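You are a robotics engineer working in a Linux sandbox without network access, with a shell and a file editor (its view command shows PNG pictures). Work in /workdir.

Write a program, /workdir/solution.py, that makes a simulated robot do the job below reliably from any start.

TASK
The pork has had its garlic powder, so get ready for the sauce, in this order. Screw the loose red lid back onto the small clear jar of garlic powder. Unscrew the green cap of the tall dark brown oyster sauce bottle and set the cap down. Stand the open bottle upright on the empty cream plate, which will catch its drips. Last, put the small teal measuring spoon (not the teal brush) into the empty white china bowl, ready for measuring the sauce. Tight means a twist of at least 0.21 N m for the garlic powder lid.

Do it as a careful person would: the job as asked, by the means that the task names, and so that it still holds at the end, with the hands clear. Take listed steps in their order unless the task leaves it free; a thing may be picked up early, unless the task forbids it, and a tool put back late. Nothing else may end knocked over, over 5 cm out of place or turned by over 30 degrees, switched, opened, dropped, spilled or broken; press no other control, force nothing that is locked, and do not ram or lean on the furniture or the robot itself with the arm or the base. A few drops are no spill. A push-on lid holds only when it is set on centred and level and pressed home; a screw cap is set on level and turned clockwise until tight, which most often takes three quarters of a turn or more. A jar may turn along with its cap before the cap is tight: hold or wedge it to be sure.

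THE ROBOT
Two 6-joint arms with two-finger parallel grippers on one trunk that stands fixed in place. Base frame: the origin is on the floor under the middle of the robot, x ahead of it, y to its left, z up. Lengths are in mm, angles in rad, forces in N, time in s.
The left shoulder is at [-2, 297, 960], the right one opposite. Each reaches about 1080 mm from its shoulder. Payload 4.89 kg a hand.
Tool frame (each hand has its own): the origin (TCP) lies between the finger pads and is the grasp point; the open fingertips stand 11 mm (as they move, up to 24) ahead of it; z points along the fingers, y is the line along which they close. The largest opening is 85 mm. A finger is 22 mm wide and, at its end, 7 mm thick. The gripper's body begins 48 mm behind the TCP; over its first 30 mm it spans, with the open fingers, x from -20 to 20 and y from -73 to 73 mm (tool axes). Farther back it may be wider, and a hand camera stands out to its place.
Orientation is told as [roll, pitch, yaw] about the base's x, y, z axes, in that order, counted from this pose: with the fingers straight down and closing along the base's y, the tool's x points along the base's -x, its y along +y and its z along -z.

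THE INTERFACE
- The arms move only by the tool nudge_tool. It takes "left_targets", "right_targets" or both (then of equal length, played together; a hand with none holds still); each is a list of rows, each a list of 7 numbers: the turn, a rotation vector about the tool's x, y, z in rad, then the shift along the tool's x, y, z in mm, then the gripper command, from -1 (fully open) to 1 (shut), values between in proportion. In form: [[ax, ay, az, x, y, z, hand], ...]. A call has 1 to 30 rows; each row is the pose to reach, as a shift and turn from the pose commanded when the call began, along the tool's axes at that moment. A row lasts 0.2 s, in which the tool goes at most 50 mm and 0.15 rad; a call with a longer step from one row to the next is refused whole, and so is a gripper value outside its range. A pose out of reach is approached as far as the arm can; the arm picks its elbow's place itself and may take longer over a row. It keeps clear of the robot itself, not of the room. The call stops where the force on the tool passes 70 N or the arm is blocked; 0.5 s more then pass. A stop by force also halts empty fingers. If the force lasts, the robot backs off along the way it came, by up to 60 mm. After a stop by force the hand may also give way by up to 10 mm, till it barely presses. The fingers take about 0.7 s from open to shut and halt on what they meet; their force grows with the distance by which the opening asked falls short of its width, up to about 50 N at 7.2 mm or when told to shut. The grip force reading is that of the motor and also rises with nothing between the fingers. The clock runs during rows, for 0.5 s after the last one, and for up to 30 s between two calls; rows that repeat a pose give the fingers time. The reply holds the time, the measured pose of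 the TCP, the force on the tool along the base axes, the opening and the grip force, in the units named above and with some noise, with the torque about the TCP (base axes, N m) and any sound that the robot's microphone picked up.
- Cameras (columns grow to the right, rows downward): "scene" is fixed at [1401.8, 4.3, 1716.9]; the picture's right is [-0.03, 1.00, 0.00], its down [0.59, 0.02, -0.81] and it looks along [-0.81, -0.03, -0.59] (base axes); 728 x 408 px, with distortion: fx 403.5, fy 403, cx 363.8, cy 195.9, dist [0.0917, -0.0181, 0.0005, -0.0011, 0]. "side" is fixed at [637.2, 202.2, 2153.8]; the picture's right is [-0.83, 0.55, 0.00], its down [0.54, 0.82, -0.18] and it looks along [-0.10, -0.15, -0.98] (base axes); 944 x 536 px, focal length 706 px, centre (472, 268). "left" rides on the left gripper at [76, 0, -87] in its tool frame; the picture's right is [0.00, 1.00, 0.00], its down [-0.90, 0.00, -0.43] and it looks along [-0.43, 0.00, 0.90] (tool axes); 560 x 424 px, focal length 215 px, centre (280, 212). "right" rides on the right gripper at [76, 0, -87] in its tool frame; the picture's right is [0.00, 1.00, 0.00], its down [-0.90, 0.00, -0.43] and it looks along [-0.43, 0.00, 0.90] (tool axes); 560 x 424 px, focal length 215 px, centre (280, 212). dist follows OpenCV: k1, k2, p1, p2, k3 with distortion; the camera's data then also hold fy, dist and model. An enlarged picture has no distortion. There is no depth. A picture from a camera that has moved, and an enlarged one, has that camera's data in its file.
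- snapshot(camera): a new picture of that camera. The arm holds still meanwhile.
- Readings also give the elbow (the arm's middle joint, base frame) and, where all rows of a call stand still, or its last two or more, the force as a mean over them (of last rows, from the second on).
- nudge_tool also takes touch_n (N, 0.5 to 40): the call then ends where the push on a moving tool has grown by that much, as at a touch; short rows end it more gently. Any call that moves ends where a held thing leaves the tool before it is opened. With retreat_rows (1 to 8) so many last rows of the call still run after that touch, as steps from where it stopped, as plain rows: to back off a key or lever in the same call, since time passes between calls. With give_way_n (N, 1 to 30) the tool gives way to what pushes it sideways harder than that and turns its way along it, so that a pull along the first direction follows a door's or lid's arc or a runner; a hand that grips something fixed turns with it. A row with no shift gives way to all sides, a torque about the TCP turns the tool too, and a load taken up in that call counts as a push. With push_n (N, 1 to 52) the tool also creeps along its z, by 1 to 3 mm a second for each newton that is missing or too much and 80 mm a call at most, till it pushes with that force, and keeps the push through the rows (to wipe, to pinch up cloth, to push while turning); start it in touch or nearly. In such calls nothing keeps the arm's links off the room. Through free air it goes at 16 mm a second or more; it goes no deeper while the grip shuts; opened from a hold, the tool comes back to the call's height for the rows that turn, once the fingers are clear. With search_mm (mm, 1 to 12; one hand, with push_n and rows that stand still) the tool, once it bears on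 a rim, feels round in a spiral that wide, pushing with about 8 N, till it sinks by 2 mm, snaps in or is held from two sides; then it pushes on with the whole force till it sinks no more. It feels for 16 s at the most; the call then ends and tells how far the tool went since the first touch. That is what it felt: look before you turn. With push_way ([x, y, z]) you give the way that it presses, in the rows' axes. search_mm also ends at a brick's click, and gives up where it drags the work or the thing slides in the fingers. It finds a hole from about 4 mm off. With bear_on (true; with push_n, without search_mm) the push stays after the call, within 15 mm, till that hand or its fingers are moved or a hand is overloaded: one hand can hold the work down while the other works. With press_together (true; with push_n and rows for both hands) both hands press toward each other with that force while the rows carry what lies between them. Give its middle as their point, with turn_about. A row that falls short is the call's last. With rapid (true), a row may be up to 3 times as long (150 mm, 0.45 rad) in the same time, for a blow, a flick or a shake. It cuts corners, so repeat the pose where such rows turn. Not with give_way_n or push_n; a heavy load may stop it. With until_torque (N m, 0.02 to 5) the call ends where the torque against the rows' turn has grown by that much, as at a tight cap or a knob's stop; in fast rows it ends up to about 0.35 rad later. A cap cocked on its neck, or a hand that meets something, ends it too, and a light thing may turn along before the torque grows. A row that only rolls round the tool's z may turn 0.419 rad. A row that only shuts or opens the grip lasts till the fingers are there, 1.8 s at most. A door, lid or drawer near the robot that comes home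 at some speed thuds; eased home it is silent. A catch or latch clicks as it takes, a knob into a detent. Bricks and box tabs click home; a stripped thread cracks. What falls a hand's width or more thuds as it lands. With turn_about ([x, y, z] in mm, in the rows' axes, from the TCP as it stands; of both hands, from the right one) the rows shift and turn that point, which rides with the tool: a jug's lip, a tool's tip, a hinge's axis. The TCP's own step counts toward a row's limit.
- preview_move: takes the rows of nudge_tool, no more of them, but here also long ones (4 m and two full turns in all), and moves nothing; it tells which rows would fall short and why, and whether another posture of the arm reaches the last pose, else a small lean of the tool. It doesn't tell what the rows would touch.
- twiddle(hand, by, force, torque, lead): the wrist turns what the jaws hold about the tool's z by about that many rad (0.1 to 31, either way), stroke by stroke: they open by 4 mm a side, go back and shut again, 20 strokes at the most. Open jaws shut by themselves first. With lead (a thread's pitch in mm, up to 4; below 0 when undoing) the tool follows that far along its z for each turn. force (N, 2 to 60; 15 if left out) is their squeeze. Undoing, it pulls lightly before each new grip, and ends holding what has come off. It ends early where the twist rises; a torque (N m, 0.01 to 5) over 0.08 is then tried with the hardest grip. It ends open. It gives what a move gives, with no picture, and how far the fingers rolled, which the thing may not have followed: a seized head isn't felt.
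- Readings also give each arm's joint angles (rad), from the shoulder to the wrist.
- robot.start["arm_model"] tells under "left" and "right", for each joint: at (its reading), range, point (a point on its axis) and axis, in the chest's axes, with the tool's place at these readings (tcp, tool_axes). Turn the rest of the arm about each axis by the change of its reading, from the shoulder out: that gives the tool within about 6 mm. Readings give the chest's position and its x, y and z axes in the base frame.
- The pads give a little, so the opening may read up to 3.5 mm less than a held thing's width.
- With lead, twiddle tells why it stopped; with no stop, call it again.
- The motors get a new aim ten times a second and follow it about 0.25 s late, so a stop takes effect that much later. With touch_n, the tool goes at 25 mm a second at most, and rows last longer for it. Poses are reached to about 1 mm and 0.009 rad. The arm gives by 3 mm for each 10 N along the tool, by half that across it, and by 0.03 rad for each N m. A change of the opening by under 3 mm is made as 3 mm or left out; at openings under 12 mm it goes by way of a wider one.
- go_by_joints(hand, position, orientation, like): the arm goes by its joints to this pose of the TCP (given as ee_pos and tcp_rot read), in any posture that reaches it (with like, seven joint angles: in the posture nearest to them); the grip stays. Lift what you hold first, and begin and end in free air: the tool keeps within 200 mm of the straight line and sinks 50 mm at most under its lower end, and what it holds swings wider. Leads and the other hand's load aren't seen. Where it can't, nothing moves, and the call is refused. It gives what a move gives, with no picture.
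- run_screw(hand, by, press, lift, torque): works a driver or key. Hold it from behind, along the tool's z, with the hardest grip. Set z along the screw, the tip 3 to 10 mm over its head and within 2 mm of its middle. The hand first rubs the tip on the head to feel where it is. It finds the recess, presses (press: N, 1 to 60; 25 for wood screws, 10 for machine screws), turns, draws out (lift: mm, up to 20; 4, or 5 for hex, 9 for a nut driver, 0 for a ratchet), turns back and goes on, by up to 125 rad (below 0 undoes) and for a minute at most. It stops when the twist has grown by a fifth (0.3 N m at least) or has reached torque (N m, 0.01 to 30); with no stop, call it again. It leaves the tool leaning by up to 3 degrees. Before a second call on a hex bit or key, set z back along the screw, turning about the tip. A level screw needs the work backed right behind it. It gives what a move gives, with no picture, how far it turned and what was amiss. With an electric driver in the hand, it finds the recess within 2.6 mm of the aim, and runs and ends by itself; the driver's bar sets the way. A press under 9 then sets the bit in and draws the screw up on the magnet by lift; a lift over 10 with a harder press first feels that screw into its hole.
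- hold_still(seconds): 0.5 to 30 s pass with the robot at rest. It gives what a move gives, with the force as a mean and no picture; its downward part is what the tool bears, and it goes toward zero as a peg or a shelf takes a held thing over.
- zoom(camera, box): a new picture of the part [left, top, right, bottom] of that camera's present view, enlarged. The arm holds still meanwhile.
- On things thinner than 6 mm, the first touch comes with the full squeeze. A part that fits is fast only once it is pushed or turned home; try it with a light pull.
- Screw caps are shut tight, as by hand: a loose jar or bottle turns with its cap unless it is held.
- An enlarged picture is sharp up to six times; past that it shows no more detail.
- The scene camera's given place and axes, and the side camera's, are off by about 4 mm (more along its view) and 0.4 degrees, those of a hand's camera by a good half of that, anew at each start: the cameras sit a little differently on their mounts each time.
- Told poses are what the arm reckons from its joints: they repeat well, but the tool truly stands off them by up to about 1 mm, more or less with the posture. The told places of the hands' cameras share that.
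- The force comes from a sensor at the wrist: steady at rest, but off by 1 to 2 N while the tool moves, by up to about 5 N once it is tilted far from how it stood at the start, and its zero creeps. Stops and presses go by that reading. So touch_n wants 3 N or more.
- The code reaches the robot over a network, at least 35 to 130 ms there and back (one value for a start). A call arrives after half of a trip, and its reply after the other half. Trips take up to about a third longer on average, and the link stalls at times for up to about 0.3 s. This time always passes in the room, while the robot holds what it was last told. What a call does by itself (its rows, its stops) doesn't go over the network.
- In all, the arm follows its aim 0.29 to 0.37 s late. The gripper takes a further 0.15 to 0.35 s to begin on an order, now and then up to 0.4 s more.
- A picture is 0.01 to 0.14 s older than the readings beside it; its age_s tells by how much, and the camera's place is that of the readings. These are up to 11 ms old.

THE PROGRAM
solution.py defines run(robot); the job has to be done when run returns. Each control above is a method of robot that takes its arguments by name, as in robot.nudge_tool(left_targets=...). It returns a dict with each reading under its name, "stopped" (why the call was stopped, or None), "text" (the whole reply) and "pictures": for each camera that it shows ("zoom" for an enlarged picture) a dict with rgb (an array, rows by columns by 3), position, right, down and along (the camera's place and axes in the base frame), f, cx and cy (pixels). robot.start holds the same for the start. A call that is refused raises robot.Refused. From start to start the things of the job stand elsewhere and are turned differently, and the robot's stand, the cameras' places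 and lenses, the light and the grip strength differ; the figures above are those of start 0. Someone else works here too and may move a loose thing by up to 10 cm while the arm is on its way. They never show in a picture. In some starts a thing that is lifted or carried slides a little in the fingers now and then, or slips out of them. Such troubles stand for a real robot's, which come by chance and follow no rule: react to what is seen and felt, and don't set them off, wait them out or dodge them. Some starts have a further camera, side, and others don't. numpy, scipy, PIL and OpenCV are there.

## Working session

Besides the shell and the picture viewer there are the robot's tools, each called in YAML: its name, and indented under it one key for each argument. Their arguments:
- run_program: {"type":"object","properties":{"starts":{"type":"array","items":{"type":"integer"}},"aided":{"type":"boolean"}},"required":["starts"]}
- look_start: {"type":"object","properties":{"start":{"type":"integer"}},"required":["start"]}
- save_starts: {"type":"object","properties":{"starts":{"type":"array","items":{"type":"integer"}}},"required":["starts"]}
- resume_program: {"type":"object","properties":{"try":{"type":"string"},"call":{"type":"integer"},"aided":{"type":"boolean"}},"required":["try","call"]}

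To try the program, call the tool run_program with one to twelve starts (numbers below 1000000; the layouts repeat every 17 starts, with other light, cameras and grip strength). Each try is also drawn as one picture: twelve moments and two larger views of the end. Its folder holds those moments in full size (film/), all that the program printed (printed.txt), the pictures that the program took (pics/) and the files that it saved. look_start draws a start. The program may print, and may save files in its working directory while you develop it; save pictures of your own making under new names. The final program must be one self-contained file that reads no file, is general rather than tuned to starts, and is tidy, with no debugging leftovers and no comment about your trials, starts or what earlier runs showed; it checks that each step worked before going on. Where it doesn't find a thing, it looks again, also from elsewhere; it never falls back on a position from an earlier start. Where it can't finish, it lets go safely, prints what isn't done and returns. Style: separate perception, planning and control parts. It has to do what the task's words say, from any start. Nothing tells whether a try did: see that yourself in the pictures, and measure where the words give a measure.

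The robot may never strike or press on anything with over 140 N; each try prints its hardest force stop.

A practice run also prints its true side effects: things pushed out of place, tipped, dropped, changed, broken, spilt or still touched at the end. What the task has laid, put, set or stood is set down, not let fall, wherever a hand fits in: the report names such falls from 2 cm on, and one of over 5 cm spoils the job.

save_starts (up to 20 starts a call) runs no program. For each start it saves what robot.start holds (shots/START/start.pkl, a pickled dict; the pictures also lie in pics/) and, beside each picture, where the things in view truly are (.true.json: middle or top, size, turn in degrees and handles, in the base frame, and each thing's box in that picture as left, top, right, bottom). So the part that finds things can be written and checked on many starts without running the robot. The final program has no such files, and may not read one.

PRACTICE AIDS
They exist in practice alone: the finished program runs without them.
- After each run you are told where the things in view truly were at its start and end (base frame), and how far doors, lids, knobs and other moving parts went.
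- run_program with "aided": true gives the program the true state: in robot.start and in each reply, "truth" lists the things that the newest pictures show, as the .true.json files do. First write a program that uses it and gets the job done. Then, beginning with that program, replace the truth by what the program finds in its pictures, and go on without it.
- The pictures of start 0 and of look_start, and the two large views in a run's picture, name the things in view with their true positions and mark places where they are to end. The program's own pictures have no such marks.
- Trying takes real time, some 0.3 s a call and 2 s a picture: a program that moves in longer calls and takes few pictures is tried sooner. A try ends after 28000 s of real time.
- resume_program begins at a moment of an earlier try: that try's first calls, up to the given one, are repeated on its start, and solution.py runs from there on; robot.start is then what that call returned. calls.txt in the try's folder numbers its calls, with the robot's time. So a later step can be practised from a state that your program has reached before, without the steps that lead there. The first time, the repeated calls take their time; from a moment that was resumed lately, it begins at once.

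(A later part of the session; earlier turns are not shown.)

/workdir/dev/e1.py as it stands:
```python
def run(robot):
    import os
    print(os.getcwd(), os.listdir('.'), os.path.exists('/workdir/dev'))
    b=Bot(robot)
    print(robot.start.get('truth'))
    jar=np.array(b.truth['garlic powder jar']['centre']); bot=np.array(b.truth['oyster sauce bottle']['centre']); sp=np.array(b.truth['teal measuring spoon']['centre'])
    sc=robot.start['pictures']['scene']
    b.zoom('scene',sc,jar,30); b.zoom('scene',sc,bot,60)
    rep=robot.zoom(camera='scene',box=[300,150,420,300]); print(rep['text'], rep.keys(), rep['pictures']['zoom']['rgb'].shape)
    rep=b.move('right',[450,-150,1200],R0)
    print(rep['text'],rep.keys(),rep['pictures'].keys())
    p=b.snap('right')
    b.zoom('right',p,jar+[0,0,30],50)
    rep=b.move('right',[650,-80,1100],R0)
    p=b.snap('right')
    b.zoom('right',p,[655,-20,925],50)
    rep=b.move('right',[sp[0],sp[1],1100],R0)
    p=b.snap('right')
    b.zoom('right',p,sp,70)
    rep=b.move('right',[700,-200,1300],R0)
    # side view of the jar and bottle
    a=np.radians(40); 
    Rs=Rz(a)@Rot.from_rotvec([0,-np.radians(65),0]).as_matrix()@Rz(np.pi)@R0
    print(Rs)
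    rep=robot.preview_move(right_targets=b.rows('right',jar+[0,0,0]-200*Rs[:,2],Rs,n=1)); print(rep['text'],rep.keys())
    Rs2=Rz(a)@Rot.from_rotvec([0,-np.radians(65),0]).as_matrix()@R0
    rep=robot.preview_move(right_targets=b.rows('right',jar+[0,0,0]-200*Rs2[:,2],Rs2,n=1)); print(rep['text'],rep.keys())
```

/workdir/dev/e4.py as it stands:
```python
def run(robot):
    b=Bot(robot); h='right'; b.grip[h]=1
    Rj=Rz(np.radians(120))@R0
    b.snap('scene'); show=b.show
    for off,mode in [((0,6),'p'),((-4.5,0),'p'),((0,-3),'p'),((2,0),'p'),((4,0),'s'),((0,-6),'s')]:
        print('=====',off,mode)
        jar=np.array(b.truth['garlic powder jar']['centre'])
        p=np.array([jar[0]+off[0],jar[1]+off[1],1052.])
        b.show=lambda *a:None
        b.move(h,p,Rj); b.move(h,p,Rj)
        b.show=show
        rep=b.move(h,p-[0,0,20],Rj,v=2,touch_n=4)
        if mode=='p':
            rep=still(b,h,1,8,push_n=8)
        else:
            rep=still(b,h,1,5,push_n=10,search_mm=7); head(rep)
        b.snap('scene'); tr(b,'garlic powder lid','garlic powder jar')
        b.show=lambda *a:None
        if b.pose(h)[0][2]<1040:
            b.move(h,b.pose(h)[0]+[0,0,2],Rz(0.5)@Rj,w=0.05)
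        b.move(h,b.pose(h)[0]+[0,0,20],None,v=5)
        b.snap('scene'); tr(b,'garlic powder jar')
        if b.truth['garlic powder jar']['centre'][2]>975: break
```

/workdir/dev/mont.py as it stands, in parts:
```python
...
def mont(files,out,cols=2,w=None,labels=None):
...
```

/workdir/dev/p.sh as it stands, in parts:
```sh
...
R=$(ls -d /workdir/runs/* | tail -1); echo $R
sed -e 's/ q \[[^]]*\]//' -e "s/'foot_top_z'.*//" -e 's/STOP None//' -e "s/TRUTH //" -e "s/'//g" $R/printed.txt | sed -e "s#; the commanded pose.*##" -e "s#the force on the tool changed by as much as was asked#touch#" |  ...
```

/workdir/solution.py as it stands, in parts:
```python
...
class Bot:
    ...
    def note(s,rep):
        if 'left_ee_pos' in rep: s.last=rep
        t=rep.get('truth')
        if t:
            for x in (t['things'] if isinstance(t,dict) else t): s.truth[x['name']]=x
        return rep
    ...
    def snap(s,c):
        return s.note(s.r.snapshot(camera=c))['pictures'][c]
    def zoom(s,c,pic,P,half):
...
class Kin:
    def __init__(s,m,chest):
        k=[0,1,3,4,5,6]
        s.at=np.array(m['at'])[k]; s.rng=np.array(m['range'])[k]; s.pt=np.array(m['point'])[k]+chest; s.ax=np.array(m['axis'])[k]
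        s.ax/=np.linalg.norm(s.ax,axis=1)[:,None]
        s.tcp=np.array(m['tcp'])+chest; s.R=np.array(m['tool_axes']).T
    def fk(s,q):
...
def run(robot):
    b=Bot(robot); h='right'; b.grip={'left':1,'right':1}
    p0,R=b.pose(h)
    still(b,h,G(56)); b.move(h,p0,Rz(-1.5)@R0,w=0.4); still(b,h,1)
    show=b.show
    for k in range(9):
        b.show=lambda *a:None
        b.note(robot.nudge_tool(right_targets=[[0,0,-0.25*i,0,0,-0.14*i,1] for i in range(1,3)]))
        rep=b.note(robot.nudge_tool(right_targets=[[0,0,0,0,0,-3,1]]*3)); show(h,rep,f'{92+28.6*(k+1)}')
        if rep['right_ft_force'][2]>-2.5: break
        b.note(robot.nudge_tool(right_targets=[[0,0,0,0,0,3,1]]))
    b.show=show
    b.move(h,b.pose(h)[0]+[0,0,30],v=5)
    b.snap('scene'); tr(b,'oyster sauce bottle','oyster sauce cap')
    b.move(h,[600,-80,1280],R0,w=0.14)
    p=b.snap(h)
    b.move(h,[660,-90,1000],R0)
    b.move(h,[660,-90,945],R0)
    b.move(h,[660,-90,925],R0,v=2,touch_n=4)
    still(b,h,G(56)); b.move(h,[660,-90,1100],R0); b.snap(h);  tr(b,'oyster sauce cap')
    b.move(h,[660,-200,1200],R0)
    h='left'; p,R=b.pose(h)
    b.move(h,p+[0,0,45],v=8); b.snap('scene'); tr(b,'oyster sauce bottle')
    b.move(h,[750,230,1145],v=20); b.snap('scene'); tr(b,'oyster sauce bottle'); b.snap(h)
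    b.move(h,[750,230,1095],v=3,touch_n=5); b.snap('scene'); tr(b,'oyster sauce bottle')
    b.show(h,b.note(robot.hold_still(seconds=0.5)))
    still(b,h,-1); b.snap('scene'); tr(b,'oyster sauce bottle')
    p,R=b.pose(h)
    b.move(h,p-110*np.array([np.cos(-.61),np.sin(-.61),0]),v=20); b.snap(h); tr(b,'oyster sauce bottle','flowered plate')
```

```bash
cd /workdir
mkdir -p dev/parts; cat > dev/parts/a_head.py <<'E'
"""Close the garlic powder, open the oyster sauce, stand it on the plate, put the spoon in the bowl.

Lengths are in mm, angles in rad, forces in N, all in the robot's base frame.
A tool pose is [x, y, z, lean_x, lean_y, yaw]: from "fingers straight down" the tool is spun by
yaw about the vertical and then leant by the level rotation vector (lean_x, lean_y).

Parts: the things' shapes, geometry, perception, planning, control, and the steps of the job.
"""
import itertools

import cv2
import numpy as np
from scipy import ndimage, optimize
from scipy.spatial.transform import Rotation

# ======================================================================================
# The things' shapes
# ======================================================================================

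COUNTER = 914.0
LID_RADIUS, LID_HEIGHT = 32.0, 16.0
JAR_HEIGHT = 112.0
CAP_RADIUS, CAP_HEIGHT = 20.5, 14.0
BOTTLE_RADIUS, BOTTLE_HEIGHT = 42.0, 297.0
PLATE_RADIUS, PLATE_HEIGHT, PLATE_FLOOR = 100.0, 24.0, 5.0
BOWL_RADIUS, BOWL_HEIGHT = 81.0, 87.0
PORK_BOWL_RADIUS, PORK_BOWL_HEIGHT = 168.0, 141.0
SPOON_LENGTH, SPOON_HEAD_RADIUS = 130.0, 15.5

# What the arms keep clear of: stacks of cylinders (foot and top above the counter, radius).
SOLIDS = {
    "bottle": [(0, 135, 42), (135, 165, 39), (165, 195, 36), (195, 230, 32), (230, 265, 27), (265, 298, 22)],
    "jar": [(0, 100, 39), (100, 118, 33)],
    "bowl": [(0, 30, 62), (30, 55, 75), (55, 88, 83)],
    "plate": [(0, 25, 101)],
    "pork bowl": [(0, 55, 115), (55, 85, 138), (85, 112, 156), (112, 142, 170)],
    "brush": [(0, 135, 55)],
}


# ======================================================================================
# Geometry
# ======================================================================================

FINGERS_DOWN = np.diag([-1.0, 1.0, -1.0])


def unit(vector):
    vector = np.asarray(vector, float)
    return vector / np.maximum(np.linalg.norm(vector, axis=-1, keepdims=True), 1e-9)


def heading(angle):
    return np.stack([np.cos(angle), np.sin(angle)], axis=-1)


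def bearing(vector):
    return float(np.arctan2(vector[1], vector[0]))


def distance(a, b):
    return float(np.hypot(a[0] - b[0], a[1] - b[1]))


def wrapped(angle):
    return (angle + np.pi) % (2 * np.pi) - np.pi


def make_pose(xy, z, yaw=0.0, lean=(0.0, 0.0)):
    return np.array([xy[0], xy[1], z, lean[0], lean[1], yaw], float)


def lean_toward(direction, angle):
    """The lean that swings the fingertips toward a level direction."""
    return angle * np.array([direction[1], -direction[0]])


def shifted(pose, shift):
    return pose + np.r_[shift, 0.0, 0.0, 0.0]


def raised(pose, rise):
    return shifted(pose, (0.0, 0.0, rise))


def spun(pose, turn):
    return pose + np.array([0.0, 0.0, 0.0, 0.0, 0.0, turn])


def tool_axes(poses):
    """The tool's axes (as columns) for one pose or an array of poses."""
    poses = np.asarray(poses, float)
    lean = Rotation.from_rotvec(poses[..., 3:6] * (1.0, 1.0, 0.0))
    spin = Rotation.from_rotvec(poses[..., 3:6] * (0.0, 0.0, 1.0))
    return (lean * spin).as_matrix() @ FINGERS_DOWN


def pose_from_axes(position, axes, near_yaw):
    swing = np.cross([0.0, 0.0, -1.0], axes[:, 2])
    lean = unit(swing) * np.arctan2(np.linalg.norm(swing), -axes[2, 2])
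    spin = Rotation.from_rotvec(-lean).as_matrix() @ axes @ FINGERS_DOWN
    yaw = near_yaw + wrapped(np.arctan2(spin[1, 0], spin[0, 0]) - near_yaw)
    return np.r_[position, lean[:2], yaw]


def poses_between(start, goal, step, turn_step):
    """Evenly spaced poses after start, up to and including goal."""
    change = goal - start
    count = max(1.0, np.linalg.norm(change[:3]) / step,
                (np.linalg.norm(change[3:5]) + abs(change[5])) / turn_step)
    count = int(np.ceil(count))
    return start + np.outer(np.arange(1, count + 1) / count, change)


def fingertip_reach(opening):
    """How far the fingertips stand ahead of the TCP at an opening."""
    return float(np.interp(opening, [0, 20, 41, 64, 76, 85], [24, 23.5, 21.5, 17.5, 14, 11]))


E
cat > dev/parts/c_plan.py <<'E'
# ======================================================================================
# Planning
# ======================================================================================

def hand_spheres(opening):
    """The gripper and its camera as spheres (x, y, z, radius) in the tool frame."""
    half, tip = opening / 2, fingertip_reach(opening)
    knuckle = 49 + opening / 8
    spheres = [(76, 0, -87, 24), (50, 0, -100, 17), (-38, 0, -88, 22), (-38, 0, -58, 17), (0, 0, -68, 27)]
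    spheres += [(0, 0, z, 41) for z in range(-92, -300, -20)]
    for side in (-1, 1):
        spheres += [(x, side * (half + 4), tip - back, 6) for x in (-6, 6) for back in (6, 16)]
        spheres += [(0, side * (half + 9), tip - 30, 13), (0, side * (half + 13), tip - 48, 16),
                    (0, side * knuckle, -58, 18), (0, side * (knuckle - 16), -72, 21)]
    return np.array(spheres, float)


def disc_spheres(radius, height, ahead):
    """A lid or cap between the fingers, its middle so far ahead of the TCP."""
    ring = (radius - height / 2) * heading(np.arange(12) * np.pi / 6)
    return np.c_[ring, np.full(12, ahead), np.full(12, height / 2 + 1)]


class ArmModel:
    """Where an arm's links lie for given tool poses, elbow up and wrist as at the start."""

    LINK_RADIUS = 44.0
    ROLL_LIMIT = 2.9

    def __init__(self, model, chest):
        points = np.array(model["point"], float) + chest
        normal, wrist_axis = np.array(model["axis"][1]), np.array(model["axis"][5])

        def span(a, b):
            return np.linalg.norm(np.cross(points[b] - points[a], normal))

        self.base = points[0]
        self.upper, self.fore = span(1, 3), span(3, 4)
        self.fore_offset = (points[4] - self.base) @ normal
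        self.wrist_offset = (points[5] - self.base) @ normal
        self.wrist_length = abs((points[6] - points[5]) @ wrist_axis)
        self.tool_length = (np.array(model["tcp"]) + chest - points[5]) @ np.array(model["tool_axes"][2])

    def azimuth(self, wrist):
        out = wrist[..., :2] - self.base[:2]
        sine = self.wrist_offset / np.maximum(np.linalg.norm(out, axis=-1), 150.0)
        return np.arctan2(out[..., 1], out[..., 0]) - np.arcsin(sine)

    def links(self, poses, axes):
        """Points along wrist and forearm for each pose, and whether the pose is within reach."""
        along = axes[:, :, 2]
        wrist3 = poses[:, :3] - self.tool_length * along
        azimuth = self.azimuth(wrist3)
        forward = np.c_[heading(azimuth), np.zeros(len(poses))]
        normal = np.c_[heading(azimuth + np.pi / 2), np.zeros(len(poses))]
        across = np.cross(along, normal)
        wrist2 = wrist3 - self.wrist_length * unit(across)
        wrist1 = wrist2 + (self.fore_offset - self.wrist_offset) * normal
        out, up = np.sum((wrist1 - self.base) * forward, axis=1), wrist1[:, 2] - self.base[2]
        span = np.hypot(out, up)
        cosine = (self.upper ** 2 + span ** 2 - self.fore ** 2) / (2 * self.upper * span)
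        rise = (np.arctan2(up, out) + np.arccos(np.clip(cosine, -1, 1)))[:, None]
        elbow = (self.base + self.fore_offset * normal
                 + self.upper * (np.cos(rise) * forward + np.sin(rise) * (0.0, 0.0, 1.0)))
        points = [wrist3 + (wrist2 - wrist3) * share for share in np.arange(0.25, 1.3, 0.25)]
        points += [wrist2 + (wrist1 - wrist2) * share for share in np.arange(0.2, 1.3, 0.2)]
        points += [wrist1 + (elbow - wrist1) * share for share in np.arange(0.1, 0.8, 0.1)]
        reachable = ((span < self.upper + self.fore - 9) & (span > 230) & (out > 60)
                     & (np.linalg.norm(across, axis=1) > 0.3)
                     & (np.abs(poses[:, 5] - azimuth) < self.ROLL_LIMIT))
        return np.stack(points, axis=1), reachable


class Planner:
    """Chooses poses and routes for one arm that keep it clear of the things on the counter."""

    UNREACHABLE = -1000.0
    ROOMY = 15.0

    def __init__(self, model, chest, places):
        self.arm = ArmModel(model, chest)
        self.places = places

    def room(self, centres, radii, ignore=()):
        """The distance of each sphere from the nearest known solid."""
        room = np.full(centres.shape[:-1], np.inf)
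        height = centres[..., 2] - COUNTER
        for name, stack in SOLIDS.items():
            place = self.places.get(name)
            if place is None or name in ignore:
                continue
            out = np.hypot(centres[..., 0] - place[0], centres[..., 1] - place[1])
            for foot, top, radius in stack:
                beside, beyond = out - radius, np.maximum(foot - height, height - top)
                outside = np.hypot(np.maximum(beside, 0), np.maximum(beyond, 0))
                room = np.minimum(room, outside + np.minimum(np.maximum(beside, beyond), 0))
        return room - radii

    def clearance(self, poses, opening, load=None, ignore=()):
        """The least room round hand, load and arm at each pose."""
        poses = np.atleast_2d(poses)
        axes = tool_axes(poses)
        spheres = hand_spheres(opening) if load is None else np.r_[hand_spheres(opening), load]
        centres = poses[:, None, :3] + np.einsum("nij,kj->nki", axes, spheres[:, :3])
        links, reachable = self.arm.links(poses, axes)
        room = np.minimum(self.room(centres, spheres[:, 3], ignore).min(axis=1),
                          self.room(links, self.arm.LINK_RADIUS).min(axis=1))
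        room = np.minimum(room, links[:, :, 2].min(axis=1) - self.arm.LINK_RADIUS - COUNTER - 30)
        return np.where(reachable, room, self.UNREACHABLE)

    def path_clearance(self, waypoints, opening, load=None, ignore=()):
        legs = [poses_between(a, b, 12.0, 0.12) for a, b in zip(waypoints, waypoints[1:])]
        return float(self.clearance(np.concatenate(legs), opening, load, ignore).min())

    def best(self, options, opening, load=None, ignore=(), enough=ROOMY):
        """Of (cost, waypoints) options the cheapest with enough room, else the roomiest."""
        roomiest = (self.UNREACHABLE, None)
        for _, waypoints in sorted(options, key=lambda option: option[0]):
            if self.clearance(np.array(waypoints[1:]), opening, load, ignore).min() <= roomiest[0]:
                continue
            room = self.path_clearance(waypoints, opening, load, ignore)
            if room >= enough:
                return waypoints
            if room > roomiest[0]:
                roomiest = (room, waypoints)
        return roomiest[1] if roomiest[0] > 0 else None

    def route(self, start, goal, opening, load=None, ignore=()):
        """Waypoints after start that lead to goal, as low and as short as there is room for."""
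        ends = self.clearance([start, goal], opening, load, ignore)
        if ends[1] == self.UNREACHABLE:
            return None
        enough = min([self.ROOMY] + [room - 1.0 for room in ends if room > self.UNREACHABLE])
        options = [(0.0, [start, goal])] if abs(goal[2] - start[2]) < 60 or load is None else []
        level = max(start[2], goal[2])
        detours = [np.zeros(2)] + [reach * heading(angle) for reach in (50, 110, 190)
                                   for angle in np.arange(8) * np.pi / 4]
        for rise in (0, 40, 100, 180, 260):
            first, last = raised(start, level + rise - start[2]), raised(goal, level + rise - goal[2])
            for detour, share in itertools.product(detours, (0.5, 0.0, 1.0)):
                via = first + share * (last - first)
                via[:2] = (first[:2] + last[:2]) / 2 + detour
                cost = 1 + 2.5 * rise + np.linalg.norm(detour) + 60 * abs(share - 0.5)
                options.append((cost, [start, first, via, last, goal]))
                if load is None:
                    via = np.r_[via[:2], (start[2] + goal[2]) / 2 + rise, via[3:]]
                    options.append((cost + 30, [start, via, goal]))
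        waypoints = self.best(options, opening, load, ignore, enough)
        return None if waypoints is None else waypoints[1:]

    def yaws(self, xy):
        """Spins of a downward tool that the wrist allows over a place."""
        middle = float(self.arm.azimuth(np.asarray(xy, float)))
        return middle + np.arange(-2.8, 2.81, 0.1)

    def descent(self, xy, top, bottom, opening, near_yaw, load=None, ignore=(), enough=25.0):
        """The upper and lower pose of a straight way down over a place."""
        options = [(abs(yaw - near_yaw), [make_pose(xy, top, yaw), make_pose(xy, bottom, yaw)])
                   for yaw in self.yaws(xy)]
        return self.best(options, opening, load, ignore, enough)

    def viewpoint(self, xy, heights, ahead, opening, near_yaw, load=None):
        """A downward pose with a place so far from the TCP on the camera's side."""
        options = []
        for rank, z in enumerate(heights):
            for yaw in self.yaws(xy)[::2]:
                pose = make_pose(xy + ahead * heading(yaw), z, yaw)
                options.append((abs(yaw - near_yaw) + 2.0 * rank, [pose, pose]))
        found = self.best(options, opening, load, enough=22.0)
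        return None if found is None else found[0]

    def half_turn(self, xy, heights, near_yaw):
        """Two poses over a place, half a turn apart, with room for the turn between them."""
        options = [(abs(yaw - near_yaw) + 3.0 * rank, [make_pose(xy, z, yaw + turn), make_pose(xy, z, yaw)])
                   for rank, z in enumerate(heights) for yaw in self.yaws(xy)[::2] for turn in (-2.9, 2.9)]
        options = [option for option in options if self.clearance(option[1][0], 85)[0] > 0]
        return self.best(options, 85, enough=20.0)

    def stroke(self, xy, z, opening, longest, ignore):
        """The widest range of spins (low, high) with room for the hand over a lid."""
        yaws = self.yaws(xy)
        room = self.clearance([make_pose(xy, z, yaw) for yaw in yaws], opening, ignore=ignore)
        for margin, least in ((14.0, 1.2), (9.0, 0.7), (5.0, 0.4), (1.0, 0.2)):
            labels, count = ndimage.label(room >= margin)
            runs = [yaws[labels == label] for label in range(1, count + 1)]
            widest = max(runs, key=len, default=[0.0])
            if widest[-1] - widest[0] >= least:
                middle, half = (widest[0] + widest[-1]) / 2, min(longest, widest[-1] - widest[0]) / 2
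                return middle - half, middle + half
        return None


E
cat > dev/parts/d_ctl.py <<'E'
# ======================================================================================
# Control
# ======================================================================================

class Setback(Exception):
    """A step did not work; it may be tried again."""


class Hand:
    """Moves one arm and keeps track of the pose that it was last told."""

    def __init__(self, link, side, planner):
        self.link, self.side, self.plan = link, side, planner
        self.opening = self.gap
        self.load = None
        self.told = np.zeros(6)
        self.told = self.pose

    def reading(self, name):
        return self.link.readings[f"{self.side}_{name}"]

    @property
    def pose(self):
        axes = Rotation.from_euler("xyz", self.reading("tcp_rot")).as_matrix() @ FINGERS_DOWN
        return pose_from_axes(np.array(self.reading("ee_pos"), float), axes, self.told[5])

    @property
    def gap(self):
        return float(self.reading("finger_gap"))

    @property
    def force(self):
        return np.array(self.reading("ft_force"), float)

    @property
    def torque(self):
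        return np.array(self.reading("ft_torque"), float)

    def rows(self, poses):
        axes = tool_axes(self.told)
        turns = Rotation.from_matrix(axes.T @ tool_axes(poses)).as_rotvec()
        shifts = (poses[:, :3] - self.told[:3]) @ axes
        grip = np.clip(1 - 2 * self.opening / 85, -1, 1)
        return np.c_[turns, shifts, np.full(len(poses), grip)].tolist()

    def play(self, poses, **options):
        """Run through poses; returns why the arm stopped early, or None."""
        poses = np.atleast_2d(poses)
        while len(poses):
            turned = np.linalg.norm(poses[:, 3:] - self.told[3:], axis=1)
            count = max(1, min(30, int(np.argmax(np.r_[turned, np.inf] > 2.8))))
            part, poses = poses[:count], poses[count:]
            reply = self.link.call("nudge_tool", **{f"{self.side}_targets": self.rows(part)}, **options)
            self.told = part[-1].copy()
            if reply["stopped"]:
                self.told = self.pose
                return reply["stopped"]
        return None

    def go(self, goal, step=40.0, turn_step=0.14, **options):
        return self.play(poses_between(self.told, goal, step, turn_step), **options)

    def feel(self, goal, force=4.0, step=4.0):
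        """Go toward a pose; returns whether the hand touched something on the way."""
        return self.go(goal, step, touch_n=force) is not None

    def settle(self, goal, within=0.6, tries=3):
        """Go to a pose in free air and take out what the readings show to be left over."""
        self.go(goal)
        for _ in range(tries):
            error = goal - self.pose
            level = np.linalg.norm(error[3:]) < 0.011
            if np.linalg.norm(error[:3]) <= within and level:
                break
            if level:
                error[3:] = 0.0
            self.go(self.told + error)
            self.told = goal.copy()

    def travel(self, goal, step=40.0, ignore=()):
        """Go to a pose by a route that is clear of the known things."""
        if goal is None:
            raise Setback(f"no pose with room for the {self.side} hand")
        route = self.plan.route(self.told, goal, self.gap, self.load, ignore)
        if route is None:
            raise Setback(f"no clear way for the {self.side} hand")
        legs = [poses_between(a, b, step, 0.14) for a, b in zip([self.told] + route, route)
                if np.abs(b - a).max() > 1e-6]
        stopped = self.play(np.concatenate(legs)) if legs else None
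        if stopped or np.linalg.norm(self.pose[:3] - goal[:3]) > 15:
            self.told = self.pose
            raise Setback(f"the {self.side} hand did not get to its pose: {stopped}")

    def grip(self, opening):
        """Set the fingers' opening; 0 squeezes whatever is between them."""
        self.opening = opening
        self.play(self.told)

    def hold(self, rows=4, **options):
        """Stand still, so that force and torque are read as means."""
        return self.play(np.tile(self.told, (rows, 1)), **options)


class Link:
    """The robot's controls, with the newest readings kept."""

    def __init__(self, robot):
        self.robot = robot
        self.readings = robot.start

    def call(self, control, **arguments):
        try:
            reply = getattr(self.robot, control)(**arguments)
        except self.robot.Refused as refusal:
            raise Setback(f"{control} was refused: {refusal}") from refusal
        if "left_ee_pos" in reply:
            self.readings = reply
        return reply


E
cat > dev/hooks.py <<'E'


# ---------------- development hooks (never in the final program) ----------------
import json as _json, pickle as _pickle, os as _os
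class Spy:
    def __init__(s, robot, verbose=True):
        s.r=robot; s.start=robot.start; s.Refused=robot.Refused; s.truth={}; s.n=0; s.verbose=verbose; s.tag=''; s.shots=[]
        s._note(robot.start)
        s.keep('start',robot.start)
    def _note(s,rep):
        for x in rep.get('truth') or []: s.truth[x['name']]=x
    def keep(s,tag,rep):
        for c,p in rep['pictures'].items():
            q={k:v for k,v in p.items() if k!='rgb'}
            name=f'shot_{s.n:03d}_{c}.jpg'
            q.update(tag=tag,call=s.n,cam=c,src=getattr(s,'src',c) if c=='zoom' else c,truth=dict(s.truth),readings={k:v for k,v in getattr(s,'last',s.start).items() if k.startswith(('left_','right_'))},hash=int(p['rgb'].astype(np.int64).sum()))
            s.shots.append(q)
        _pickle.dump(s.shots,open('shots.pkl','wb'))
    def __getattr__(s,name):
        f=getattr(s.r,name)
        def g(**kw):
            rep=f(**kw); s.n+=1; s._note(rep)
            if 'left_ee_pos' in rep: s.last=rep
            if name in('snapshot','zoom'):
                s.src=kw['camera']; s.keep(s.tag,rep)
                if s.verbose: print(f'  [{s.n}] {name} {kw["camera"]} {s.tag}')
            elif s.verbose and 'left_ee_pos' in rep:
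                h='left' if 'left_targets' in kw else 'right'
                o={k:v for k,v in kw.items() if not k.endswith('targets')}
                st=(rep['stopped'] or '').replace('the force on the tool changed by as much as was asked','touch').split('; the commanded')[0].replace('stopped in ','')
                extra=[l for l in rep['text'].split('\n') if not l.startswith(('left','right','chest','t:','stopped'))]
                print(f'  [{s.n}] t{rep["t"]} {h[0]} n{len(kw.get(h+"_targets",[]))} p{rep[h+"_ee_pos"]} r{rep[h+"_tcp_rot"]} F{rep[h+"_ft_force"]} T{rep[h+"_ft_torque"]} g{rep[h+"_finger_gap"]}/{rep[h+"_grip_force"]}'.replace(', ',' '),o or '',st,extra or '')
            return rep
        return g
TN={'jar':'garlic powder jar','lid':'garlic powder lid','bottle':'oyster sauce bottle','cap':'oyster sauce cap','plate':'flowered plate','bowl':'white bowl','spoon':'teal measuring spoon','pork bowl':'frosted glass bowl','brush':'teal pastry brush'}
E
cat > dev/collect.py <<'E'
def _proj(pic,P):
    P=np.asarray(P,float)-pic['position']
    return pic['cx']+pic['f']*(P@pic['right'])/(P@pic['along']), pic['cy']+pic['f']*(P@pic['down'])/(P@pic['along']), P@pic['along']
def run(robot):
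    spy=Spy(robot); link=Link(spy); places={}
    def upd():
        for k,n in TN.items():
            if n in spy.truth: places[k]=np.array(spy.truth[n]['centre'][:2])
    upd(); chest=np.array(robot.start['chest position'])
    L,R=[Hand(link,s,Planner(robot.start['arm_model'][s],chest,places)) for s in('left','right')]
    def snap(c,tag):
        spy.tag=tag; p=link.call('snapshot',camera=c)['pictures'][c]; upd(); return p
    def zoom(hand,P,rad,tag):
        q=hand.pose; A=tool_axes(q)
        pic=dict(position=q[:3]+A@[76,0,-87],right=A@[0,1,0],down=A@[-.9026,0,-.4305],along=A@[-.4305,0,.9026],f=215.4,cx=280,cy=212)
        u,v,d=_proj(pic,P); h=max(36,215.4*rad/d*1.1)
        spy.tag=tag; link.call('zoom',camera=hand.side,box=[int(max(0,u-h*1.32)),int(max(0,v-h)),int(min(560,u+h*1.32)),int(min(424,v+h))]); upd()
    L.travel(make_pose((400,330),1330)); snap('left','park')
    R.travel(make_pose((590,-130),1310)); snap('right','survey'); snap('scene','survey')
    zoom(R,[*places['bottle'],1211],45,'cap_far')
    zoom(R,[*places['jar'],1000],70,'jar_far')
    lid=places['lid']
    R.travel(R.plan.viewpoint(lid,[1200,1250],0,85,0.0)); zoom(R,[*lid,925],50,'lid_high')
    a,b=R.plan.half_turn(lid,[1030,1090,1150,1240],0.3)
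    R.travel(a); zoom(R,[*places['lid'],925],50,'lid_a'); R.travel(b); zoom(R,[*places['lid'],925],50,'lid_b'); snap('right','lid_wide')
    R.travel(R.plan.viewpoint(places['jar'],[1075,1120,1180,1250],66,85,R.told[5])); zoom(R,[*places['jar'],1015],58,'jar_near'); snap('right','jar_wide'); snap('scene','jar_scene')
    R.travel(R.plan.viewpoint(places['bottle'],[1260],-30,85,0.5) if distance(places['bottle'],(60,-420))<720 else make_pose(places['bottle']-60*heading(0.7),1260,0.7)); zoom(R,[*places['bottle'],1211],35,'cap_near')
    R.travel(make_pose(places['plate']-[140,190],1240,0.6)); snap('right','plate')
    sp=places['spoon']
    R.travel(R.plan.viewpoint(places['bowl'],[1120],10,85,0.0)); snap('right','bowl')
    R.travel(make_pose(sp-[30,0],1120,0)) if distance(sp,(60,-420))<850 else R.travel(make_pose(sp-[90,0],1120,0))
    snap('right','spoon_wide'); zoom(R,[*places['spoon'],920],85,'spoon')
E
cat > dev/build.py <<'E'
import sys,glob
src=''.join(open(f).read() for f in sorted(glob.glob('/workdir/dev/parts/*.py')))
for f in sys.argv[1:]: src+=open(f'/workdir/dev/{f}.py').read()
open('/workdir/solution.py','w').write(src.rstrip('\n')+'\n')
compile(src,'solution','exec')
E
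python3 dev/build.py hooks collect
```

```text
(no output)
```

run_program:
  starts: [6,7]
  aided: true

```text
start 6: the program crashed; ended at 0 s after 0 calls; force stops 0; side effects: none; picture: runs/010_start6/film.png
truly, at the start (base frame, mm): garlic powder jar middle [456.0, 60.0, 970.0], turned -146.0 degrees; oyster sauce bottle middle [570.0, 90.0, 1061.0], turned 90.0 degrees; flowered plate middle [750.0, 230.0, 926.0], turned 90.0 degrees; teal measuring spoon middle [809.0, -294.0, 917.0], turned -93.0 degrees; white bowl middle [825.0, 10.0, 957.0], turned 90.0 degrees; oyster sauce cap middle [570.0, 90.0, 1204.0], turned 90.0 degrees
truly, at the end (base frame, mm): garlic powder jar middle [456.0, 60.0, 970.0], turned -146.0 degrees; oyster sauce bottle middle [570.0, 90.0, 1061.0], turned 90.0 degrees; flowered plate middle [750.0, 230.0, 926.0], turned 90.0 degrees; teal measuring spoon middle [809.0, -294.0, 917.0], turned -93.0 degrees; white bowl middle [825.0, 10.0, 957.0], turned 90.0 degrees; oyster sauce cap middle [570.0, 90.0, 1204.0], turned 90.0 degrees
Traceback (most recent call last):
  File "solution.py", line 471, in run
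    spy=Spy(robot); link=Link(spy); places={}
  File "solution.py", line 440, in __init__
    s.keep('start',robot.start)
    ~~~~~~^^^^^^^^^^^^^^^^^^^^^
  File "solution.py", line 447, in keep
    q.update(tag=tag,call=s.n,cam=c,src=getattr(s,'src',c) if c=='zoom' else c,truth=dict(s.truth),readings={k:v for k,v in getattr(s,'last',s.start).items() if k.startswith(('left_','right_'))},hash=int(p['rgb'].astype(np.int64).sum()))
                                                                                                                            ^^^^^^^^^^^^^^^^^^^^^^^^^^^^^^^
AttributeError: 'function' object has no attribute 'items'

start 7: the program crashed; ended at 0 s after 0 calls; force stops 0; side effects: none; picture: runs/010_start7/film.png
truly, at the start (base frame, mm): garlic powder jar middle [494.0, -41.0, 970.0], turned -134.0 degrees; oyster sauce bottle middle [618.0, 68.0, 1061.0], turned 139.0 degrees; flowered plate middle [800.0, 180.0, 926.0], turned 90.0 degrees; teal measuring spoon middle [925.0, -284.0, 917.0], turned 96.0 degrees; white bowl middle [875.0, -40.0, 957.0], turned 90.0 degrees; oyster sauce cap middle [618.0, 68.0, 1204.0], turned 139.0 degrees
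truly, at the end (base frame, mm): garlic powder jar middle [494.0, -41.0, 970.0], turned -134.0 degrees; oyster sauce bottle middle [618.0, 68.0, 1061.0], turned 139.0 degrees; flowered plate middle [800.0, 180.0, 926.0], turned 90.0 degrees; teal measuring spoon middle [925.0, -284.0, 917.0], turned 96.0 degrees; white bowl middle [875.0, -40.0, 957.0], turned 90.0 degrees; oyster sauce cap middle [618.0, 68.0, 1204.0], turned 139.0 degrees
Traceback (most recent call last):
  File "solution.py", line 471, in run
    spy=Spy(robot); link=Link(spy); places={}
  File "solution.py", line 440, in __init__
    s.keep('start',robot.start)
    ~~~~~~^^^^^^^^^^^^^^^^^^^^^
  File "solution.py", line 447, in keep
    q.update(tag=tag,call=s.n,cam=c,src=getattr(s,'src',c) if c=='zoom' else c,truth=dict(s.truth),readings={k:v for k,v in getattr(s,'last',s.start).items() if k.startswith(('left_','right_'))},hash=int(p['rgb'].astype(np.int64).sum()))
                                                                                                                            ^^^^^^^^^^^^^^^^^^^^^^^^^^^^^^^
AttributeError: 'function' object has no attribute 'items'
```

```bash
cd /workdir; sed -i "s/s.tag=''; s.shots=\[\]/s.tag=''; s.shots=[]; s.last=robot.start; s.src=''/" dev/hooks.py; python3 dev/build.py hooks collect; df -h /workdir | tail -1
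```

```text
/dev/vda        252G  1.6G   80G   2% /
```

run_program:
  starts: [6,7]
  aided: true

```text
start 6: the program crashed; ended at 28 s after 24 calls; force stops 0; side effects: none; picture: runs/011_start6/film.png
truly, at the start (base frame, mm): garlic powder jar middle [456.0, 60.0, 970.0], turned -146.0 degrees; oyster sauce bottle middle [570.0, 90.0, 1061.0], turned 90.0 degrees; flowered plate middle [750.0, 230.0, 926.0], turned 90.0 degrees; teal measuring spoon middle [809.0, -294.0, 917.0], turned -93.0 degrees; white bowl middle [825.0, 10.0, 957.0], turned 90.0 degrees; oyster sauce cap middle [570.0, 90.0, 1204.0], turned 90.0 degrees
truly, at the end (base frame, mm): garlic powder jar middle [456.0, 60.0, 970.0], turned -146.0 degrees; oyster sauce bottle middle [570.0, 90.0, 1061.0], turned 90.0 degrees; flowered plate middle [750.0, 230.0, 926.0], turned 90.0 degrees; teal measuring spoon middle [809.0, -294.0, 917.0], turned -93.0 degrees; white bowl middle [825.0, 10.0, 957.0], turned 90.0 degrees; oyster sauce cap middle [570.0, 90.0, 1204.0], turned 90.0 degrees; garlic powder lid middle [660.0, -10.0, 922.0], turned 90.0 degrees; frosted glass bowl middle [624.0, -330.0, 992.0], turned 90.0 degrees
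  [1] t1.9 l n5 p[400.1 329.9 1330.0] r[0.0 0.002 0.0] F[0.0 0.1 0.1] T[-0.03 -0.01 0.01] g85.1/0.1   
  [2] snapshot left park
  [3] t3.9 r n6 p[589.1 -130.4 1310.6] r[0.0 0.0 0.0] F[0.1 -0.4 -0.3] T[0.06 0.03 0.02] g85.1/0.0   
  [4] snapshot right survey
  [5] snapshot scene survey
  [6] zoom right cap_far
  [7] zoom right jar_far
  [8] t6.1 r n5 p[659.9 -9.7 1199.6] r[-0.002 0.002 0.009] F[0.2 -0.3 0.2] T[0.07 0.02 0.0] g85.1/0.0   
  [9] zoom right lid_high
  [10] t11.2 r n20 p[659.8 -10.0 1104.1] r[0.002 -0.005 2.711] F[0.0 0.1 0.2] T[-0.02 -0.02 0.02] g85.1/0.0   
  [11] t12.4 r n3 p[659.9 -11.0 1090.0] r[-0.003 -0.001 3.116] F[0.4 0.5 0.6] T[-0.07 0.06 0.01] g85.1/0.0   
  [12] zoom right lid_a
  [13] t17.2 r n20 p[660.0 -10.8 1089.9] r[0.0 -0.002 0.352] F[0.5 0.6 -0.1] T[-0.09 0.06 0.01] g85.1/0.2   
  [14] t18.1 r n1 p[659.9 -10.8 1089.9] r[0.0 -0.001 0.213] F[0.1 0.0 -0.1] T[0.02 0.03 -0.02] g85.1/0.1   
  [15] zoom right lid_b
  [16] snapshot right lid_wide
  [17] t21.3 r n11 p[482.9 -0.1 1075.1] r[0.002 -0.004 -1.133] F[0.2 0.2 0.5] T[0.0 0.0 0.0] g85.1/0.0   
  [18] zoom right jar_near
  [19] snapshot right jar_wide
  [20] snapshot scene jar_scene
  [21] t26.2 r n19 p[523.7 51.5 1260.1] r[-0.002 0.0 0.7] F[0.0 -0.4 0.2] T[0.06 0.0 -0.02] g85.1/0.0   
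  [22] zoom right cap_near
  [23] t27.6 r n3 p[608.9 40.0 1240.3] r[-0.002 -0.002 0.602] F[0.2 0.2 -0.1] T[-0.05 0.06 0.0] g85.1/0.1   
  [24] snapshot right plate
Traceback (most recent call last):
  File "solution.py", line 496, in run
    R.travel(R.plan.viewpoint(places['bowl'],[1120],10,85,0.0)); snap('right','bowl')
    ~~~~~~~~^^^^^^^^^^^^^^^^^^^^^^^^^^^^^^^^^^^^^^^^^^^^^^^^^^^
  File "solution.py", line 394, in travel
    raise Setback(f"no pose with room for the {self.side} hand")
<run_path>.Setback: no pose with room for the right hand

start 7: the program crashed; ended at 24 s after 23 calls; force stops 0; side effects: none; picture: runs/011_start7/film.png
truly, at the start (base frame, mm): garlic powder jar middle [494.0, -41.0, 970.0], turned -134.0 degrees; oyster sauce bottle middle [618.0, 68.0, 1061.0], turned 139.0 degrees; flowered plate middle [800.0, 180.0, 926.0], turned 90.0 degrees; teal measuring spoon middle [925.0, -284.0, 917.0], turned 96.0 degrees; white bowl middle [875.0, -40.0, 957.0], turned 90.0 degrees; oyster sauce cap middle [618.0, 68.0, 1204.0], turned 139.0 degrees
truly, at the end (base frame, mm): garlic powder jar middle [494.0, -41.0, 970.0], turned -134.0 degrees; oyster sauce bottle middle [618.0, 68.0, 1061.0], turned 139.0 degrees; flowered plate middle [800.0, 180.0, 926.0], turned 90.0 degrees; teal measuring spoon middle [925.0, -284.0, 917.0], turned 96.0 degrees; white bowl middle [875.0, -40.0, 957.0], turned 90.0 degrees; oyster sauce cap middle [618.0, 68.0, 1204.0], turned 139.0 degrees; garlic powder lid middle [710.0, -60.0, 922.0], turned 90.0 degrees; frosted glass bowl middle [674.0, -380.0, 992.0], turned 90.0 degrees
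  [1] t1.9 l n5 p[399.7 330.2 1330.0] r[-0.003 0.002 0.002] F[0.4 -0.2 1.0] T[0.03 0.03 0.0] g85.1/0.0   
  [2] snapshot left park
  [3] t4.0 r n6 p[589.8 -129.9 1310.7] r[0.0 0.002 0.004] F[-0.4 0.0 -0.1] T[0.0 -0.07 0.0] g85.1/0.0   
  [4] snapshot right survey
  [5] snapshot scene survey
  [6] zoom right cap_far
  [7] zoom right jar_far
  [8] t6.3 r n5 p[710.0 -60.0 1199.8] r[0.002 0.002 -0.074] F[-0.3 0.0 0.4] T[0.0 -0.07 0.0] g85.1/0.1   
  [9] zoom right lid_high
  [10] t10.9 r n18 p[709.9 -60.0 1030.0] r[0.003 -0.002 -2.574] F[-0.4 0.0 0.3] T[0.0 -0.05 0.0] g85.1/0.0   
  [11] zoom right lid_a
  [12] t15.8 r n20 p[709.8 -59.6 1030.1] r[0.002 -0.002 0.187] F[0.0 0.2 0.2] T[-0.04 -0.01 0.0] g85.1/0.1   
  [13] t16.8 r n1 p[709.8 -59.6 1030.1] r[0.002 -0.002 0.325] F[0.3 0.1 0.1] T[0.01 0.04 0.0] g85.1/0.2   
  [14] zoom right lid_b
  [15] snapshot right lid_wide
  [16] t19.4 r n8 p[557.3 -22.6 1074.8] r[-0.007 0.0 0.283] F[-0.5 -0.2 0.1] T[0.06 -0.07 0.01] g85.1/0.0   
  [17] zoom right jar_near
  [18] snapshot right jar_wide
  [19] snapshot scene jar_scene
  [20] t22.4 r n9 p[571.7 29.4 1259.7] r[-0.003 -0.002 0.696] F[-0.5 0.3 -0.1] T[-0.05 -0.09 0.0] g85.1/0.1   
  [21] zoom right cap_near
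  [22] t23.9 r n3 p[659.3 -10.0 1239.8] r[0.0 -0.003 0.602] F[-0.1 0.7 0.0] T[-0.11 -0.02 0.01] g85.1/0.0   
  [23] snapshot right plate
Traceback (most recent call last):
  File "solution.py", line 496, in run
    R.travel(R.plan.viewpoint(places['bowl'],[1120],10,85,0.0)); snap('right','bowl')
    ~~~~~~~~^^^^^^^^^^^^^^^^^^^^^^^^^^^^^^^^^^^^^^^^^^^^^^^^^^^
  File "solution.py", line 394, in travel
    raise Setback(f"no pose with room for the {self.side} hand")
<run_path>.Setback: no pose with room for the right hand
```

```bash
cd /workdir; cat > dev/data.py <<'E'
import pickle,glob,cv2,numpy as np,os
def load(run):
    S=pickle.load(open(f'{run}/shots.pkl','rb'))
    files=[f for f in sorted(glob.glob(f'{run}/pics/*.png')) if not os.path.basename(f).startswith('000_')]
    k=0
    for s in S:
        if s['call']==0: s['file']=f'{run}/pics/000_{s["cam"]}.png'
        else:
            s['file']=files[k] if k<len(files) else None; k+=1
        s['run']=run
    return S
def rgb(s):
    if 'rgb' not in s: s=dict(s); s['rgb']=cv2.imread(s['file'])[:,:,::-1].copy()
    return s
E
python3 -c "
import sys; sys.path.insert(0,'dev')
from data import *; from mont import mont
S=[s for s in load('runs/011_start6') if s['call']]
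print([rgb(s)['rgb'].astype(np.int64).sum()==s['hash'] for s in S])
mont([s['file'] for s in S],'view/a.png',5,380,labels=[s['tag'] for s in S])"
```

```text
[np.True_, np.True_, np.True_, np.True_, np.True_, np.True_, np.True_, np.True_, np.True_, np.True_, np.True_, np.True_, np.True_, np.True_]
```

View /workdir/view/a.png

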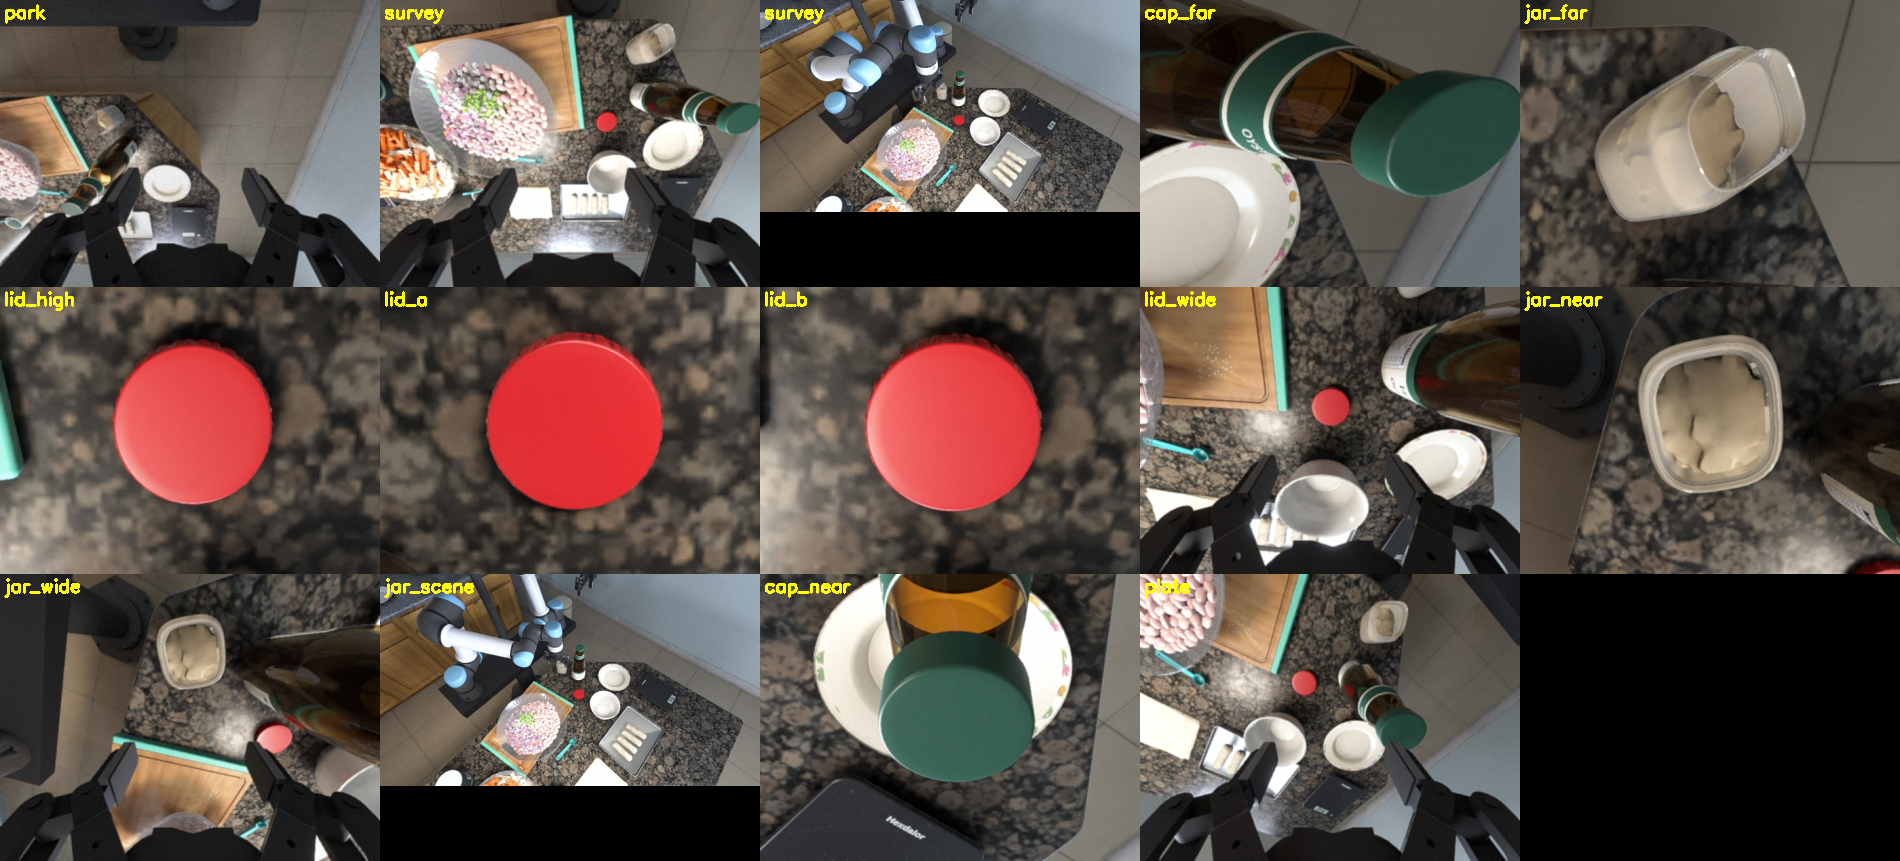

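```bash
cd /workdir; python3 - <<'E'
p='dev/parts/c_plan.py'; s=open(p).read()
s=s.replace('''    def half_turn(''','''    def outlook(self, xy, z):
        """A pose that looks out over a place from the arm's side, leaning if it lies far off."""
        azimuth = float(self.arm.azimuth(np.asarray(xy, float)))
        options = []
        for rise, lean, back in itertools.product((0, 60, 130), (0.2, 0.4, 0.6), (0, 50, 110)):
            pose = make_pose(xy - back * heading(azimuth), z + rise, azimuth, lean_toward(heading(azimuth), lean))
            options.append((rise + 150 * lean + back, [pose, pose]))
        found = self.best(options, 85, enough=25.0)
        return None if found is None else found[0]

    def half_turn(''')
open(p,'w').write(s)
p='dev/collect.py'; s=open(p).read()
s=s[:s.index("    R.travel(make_pose(places['plate']")]+'''    R.travel(R.plan.outlook(places['plate']-[0,60],1240)); snap('right','plate')
    R.travel(R.plan.outlook(places['bowl'],1130)); snap('right','bowl')
    R.travel(R.plan.outlook(places['spoon'],1110))
    snap('right','spoon_wide'); zoom(R,[*places['spoon'],920],85,'spoon')
'''
s=s.replace('Spy(robot)','Spy(robot,False)')
open(p,'w').write(s)
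E
python3 dev/build.py hooks collect
```

```text
(no output)
```

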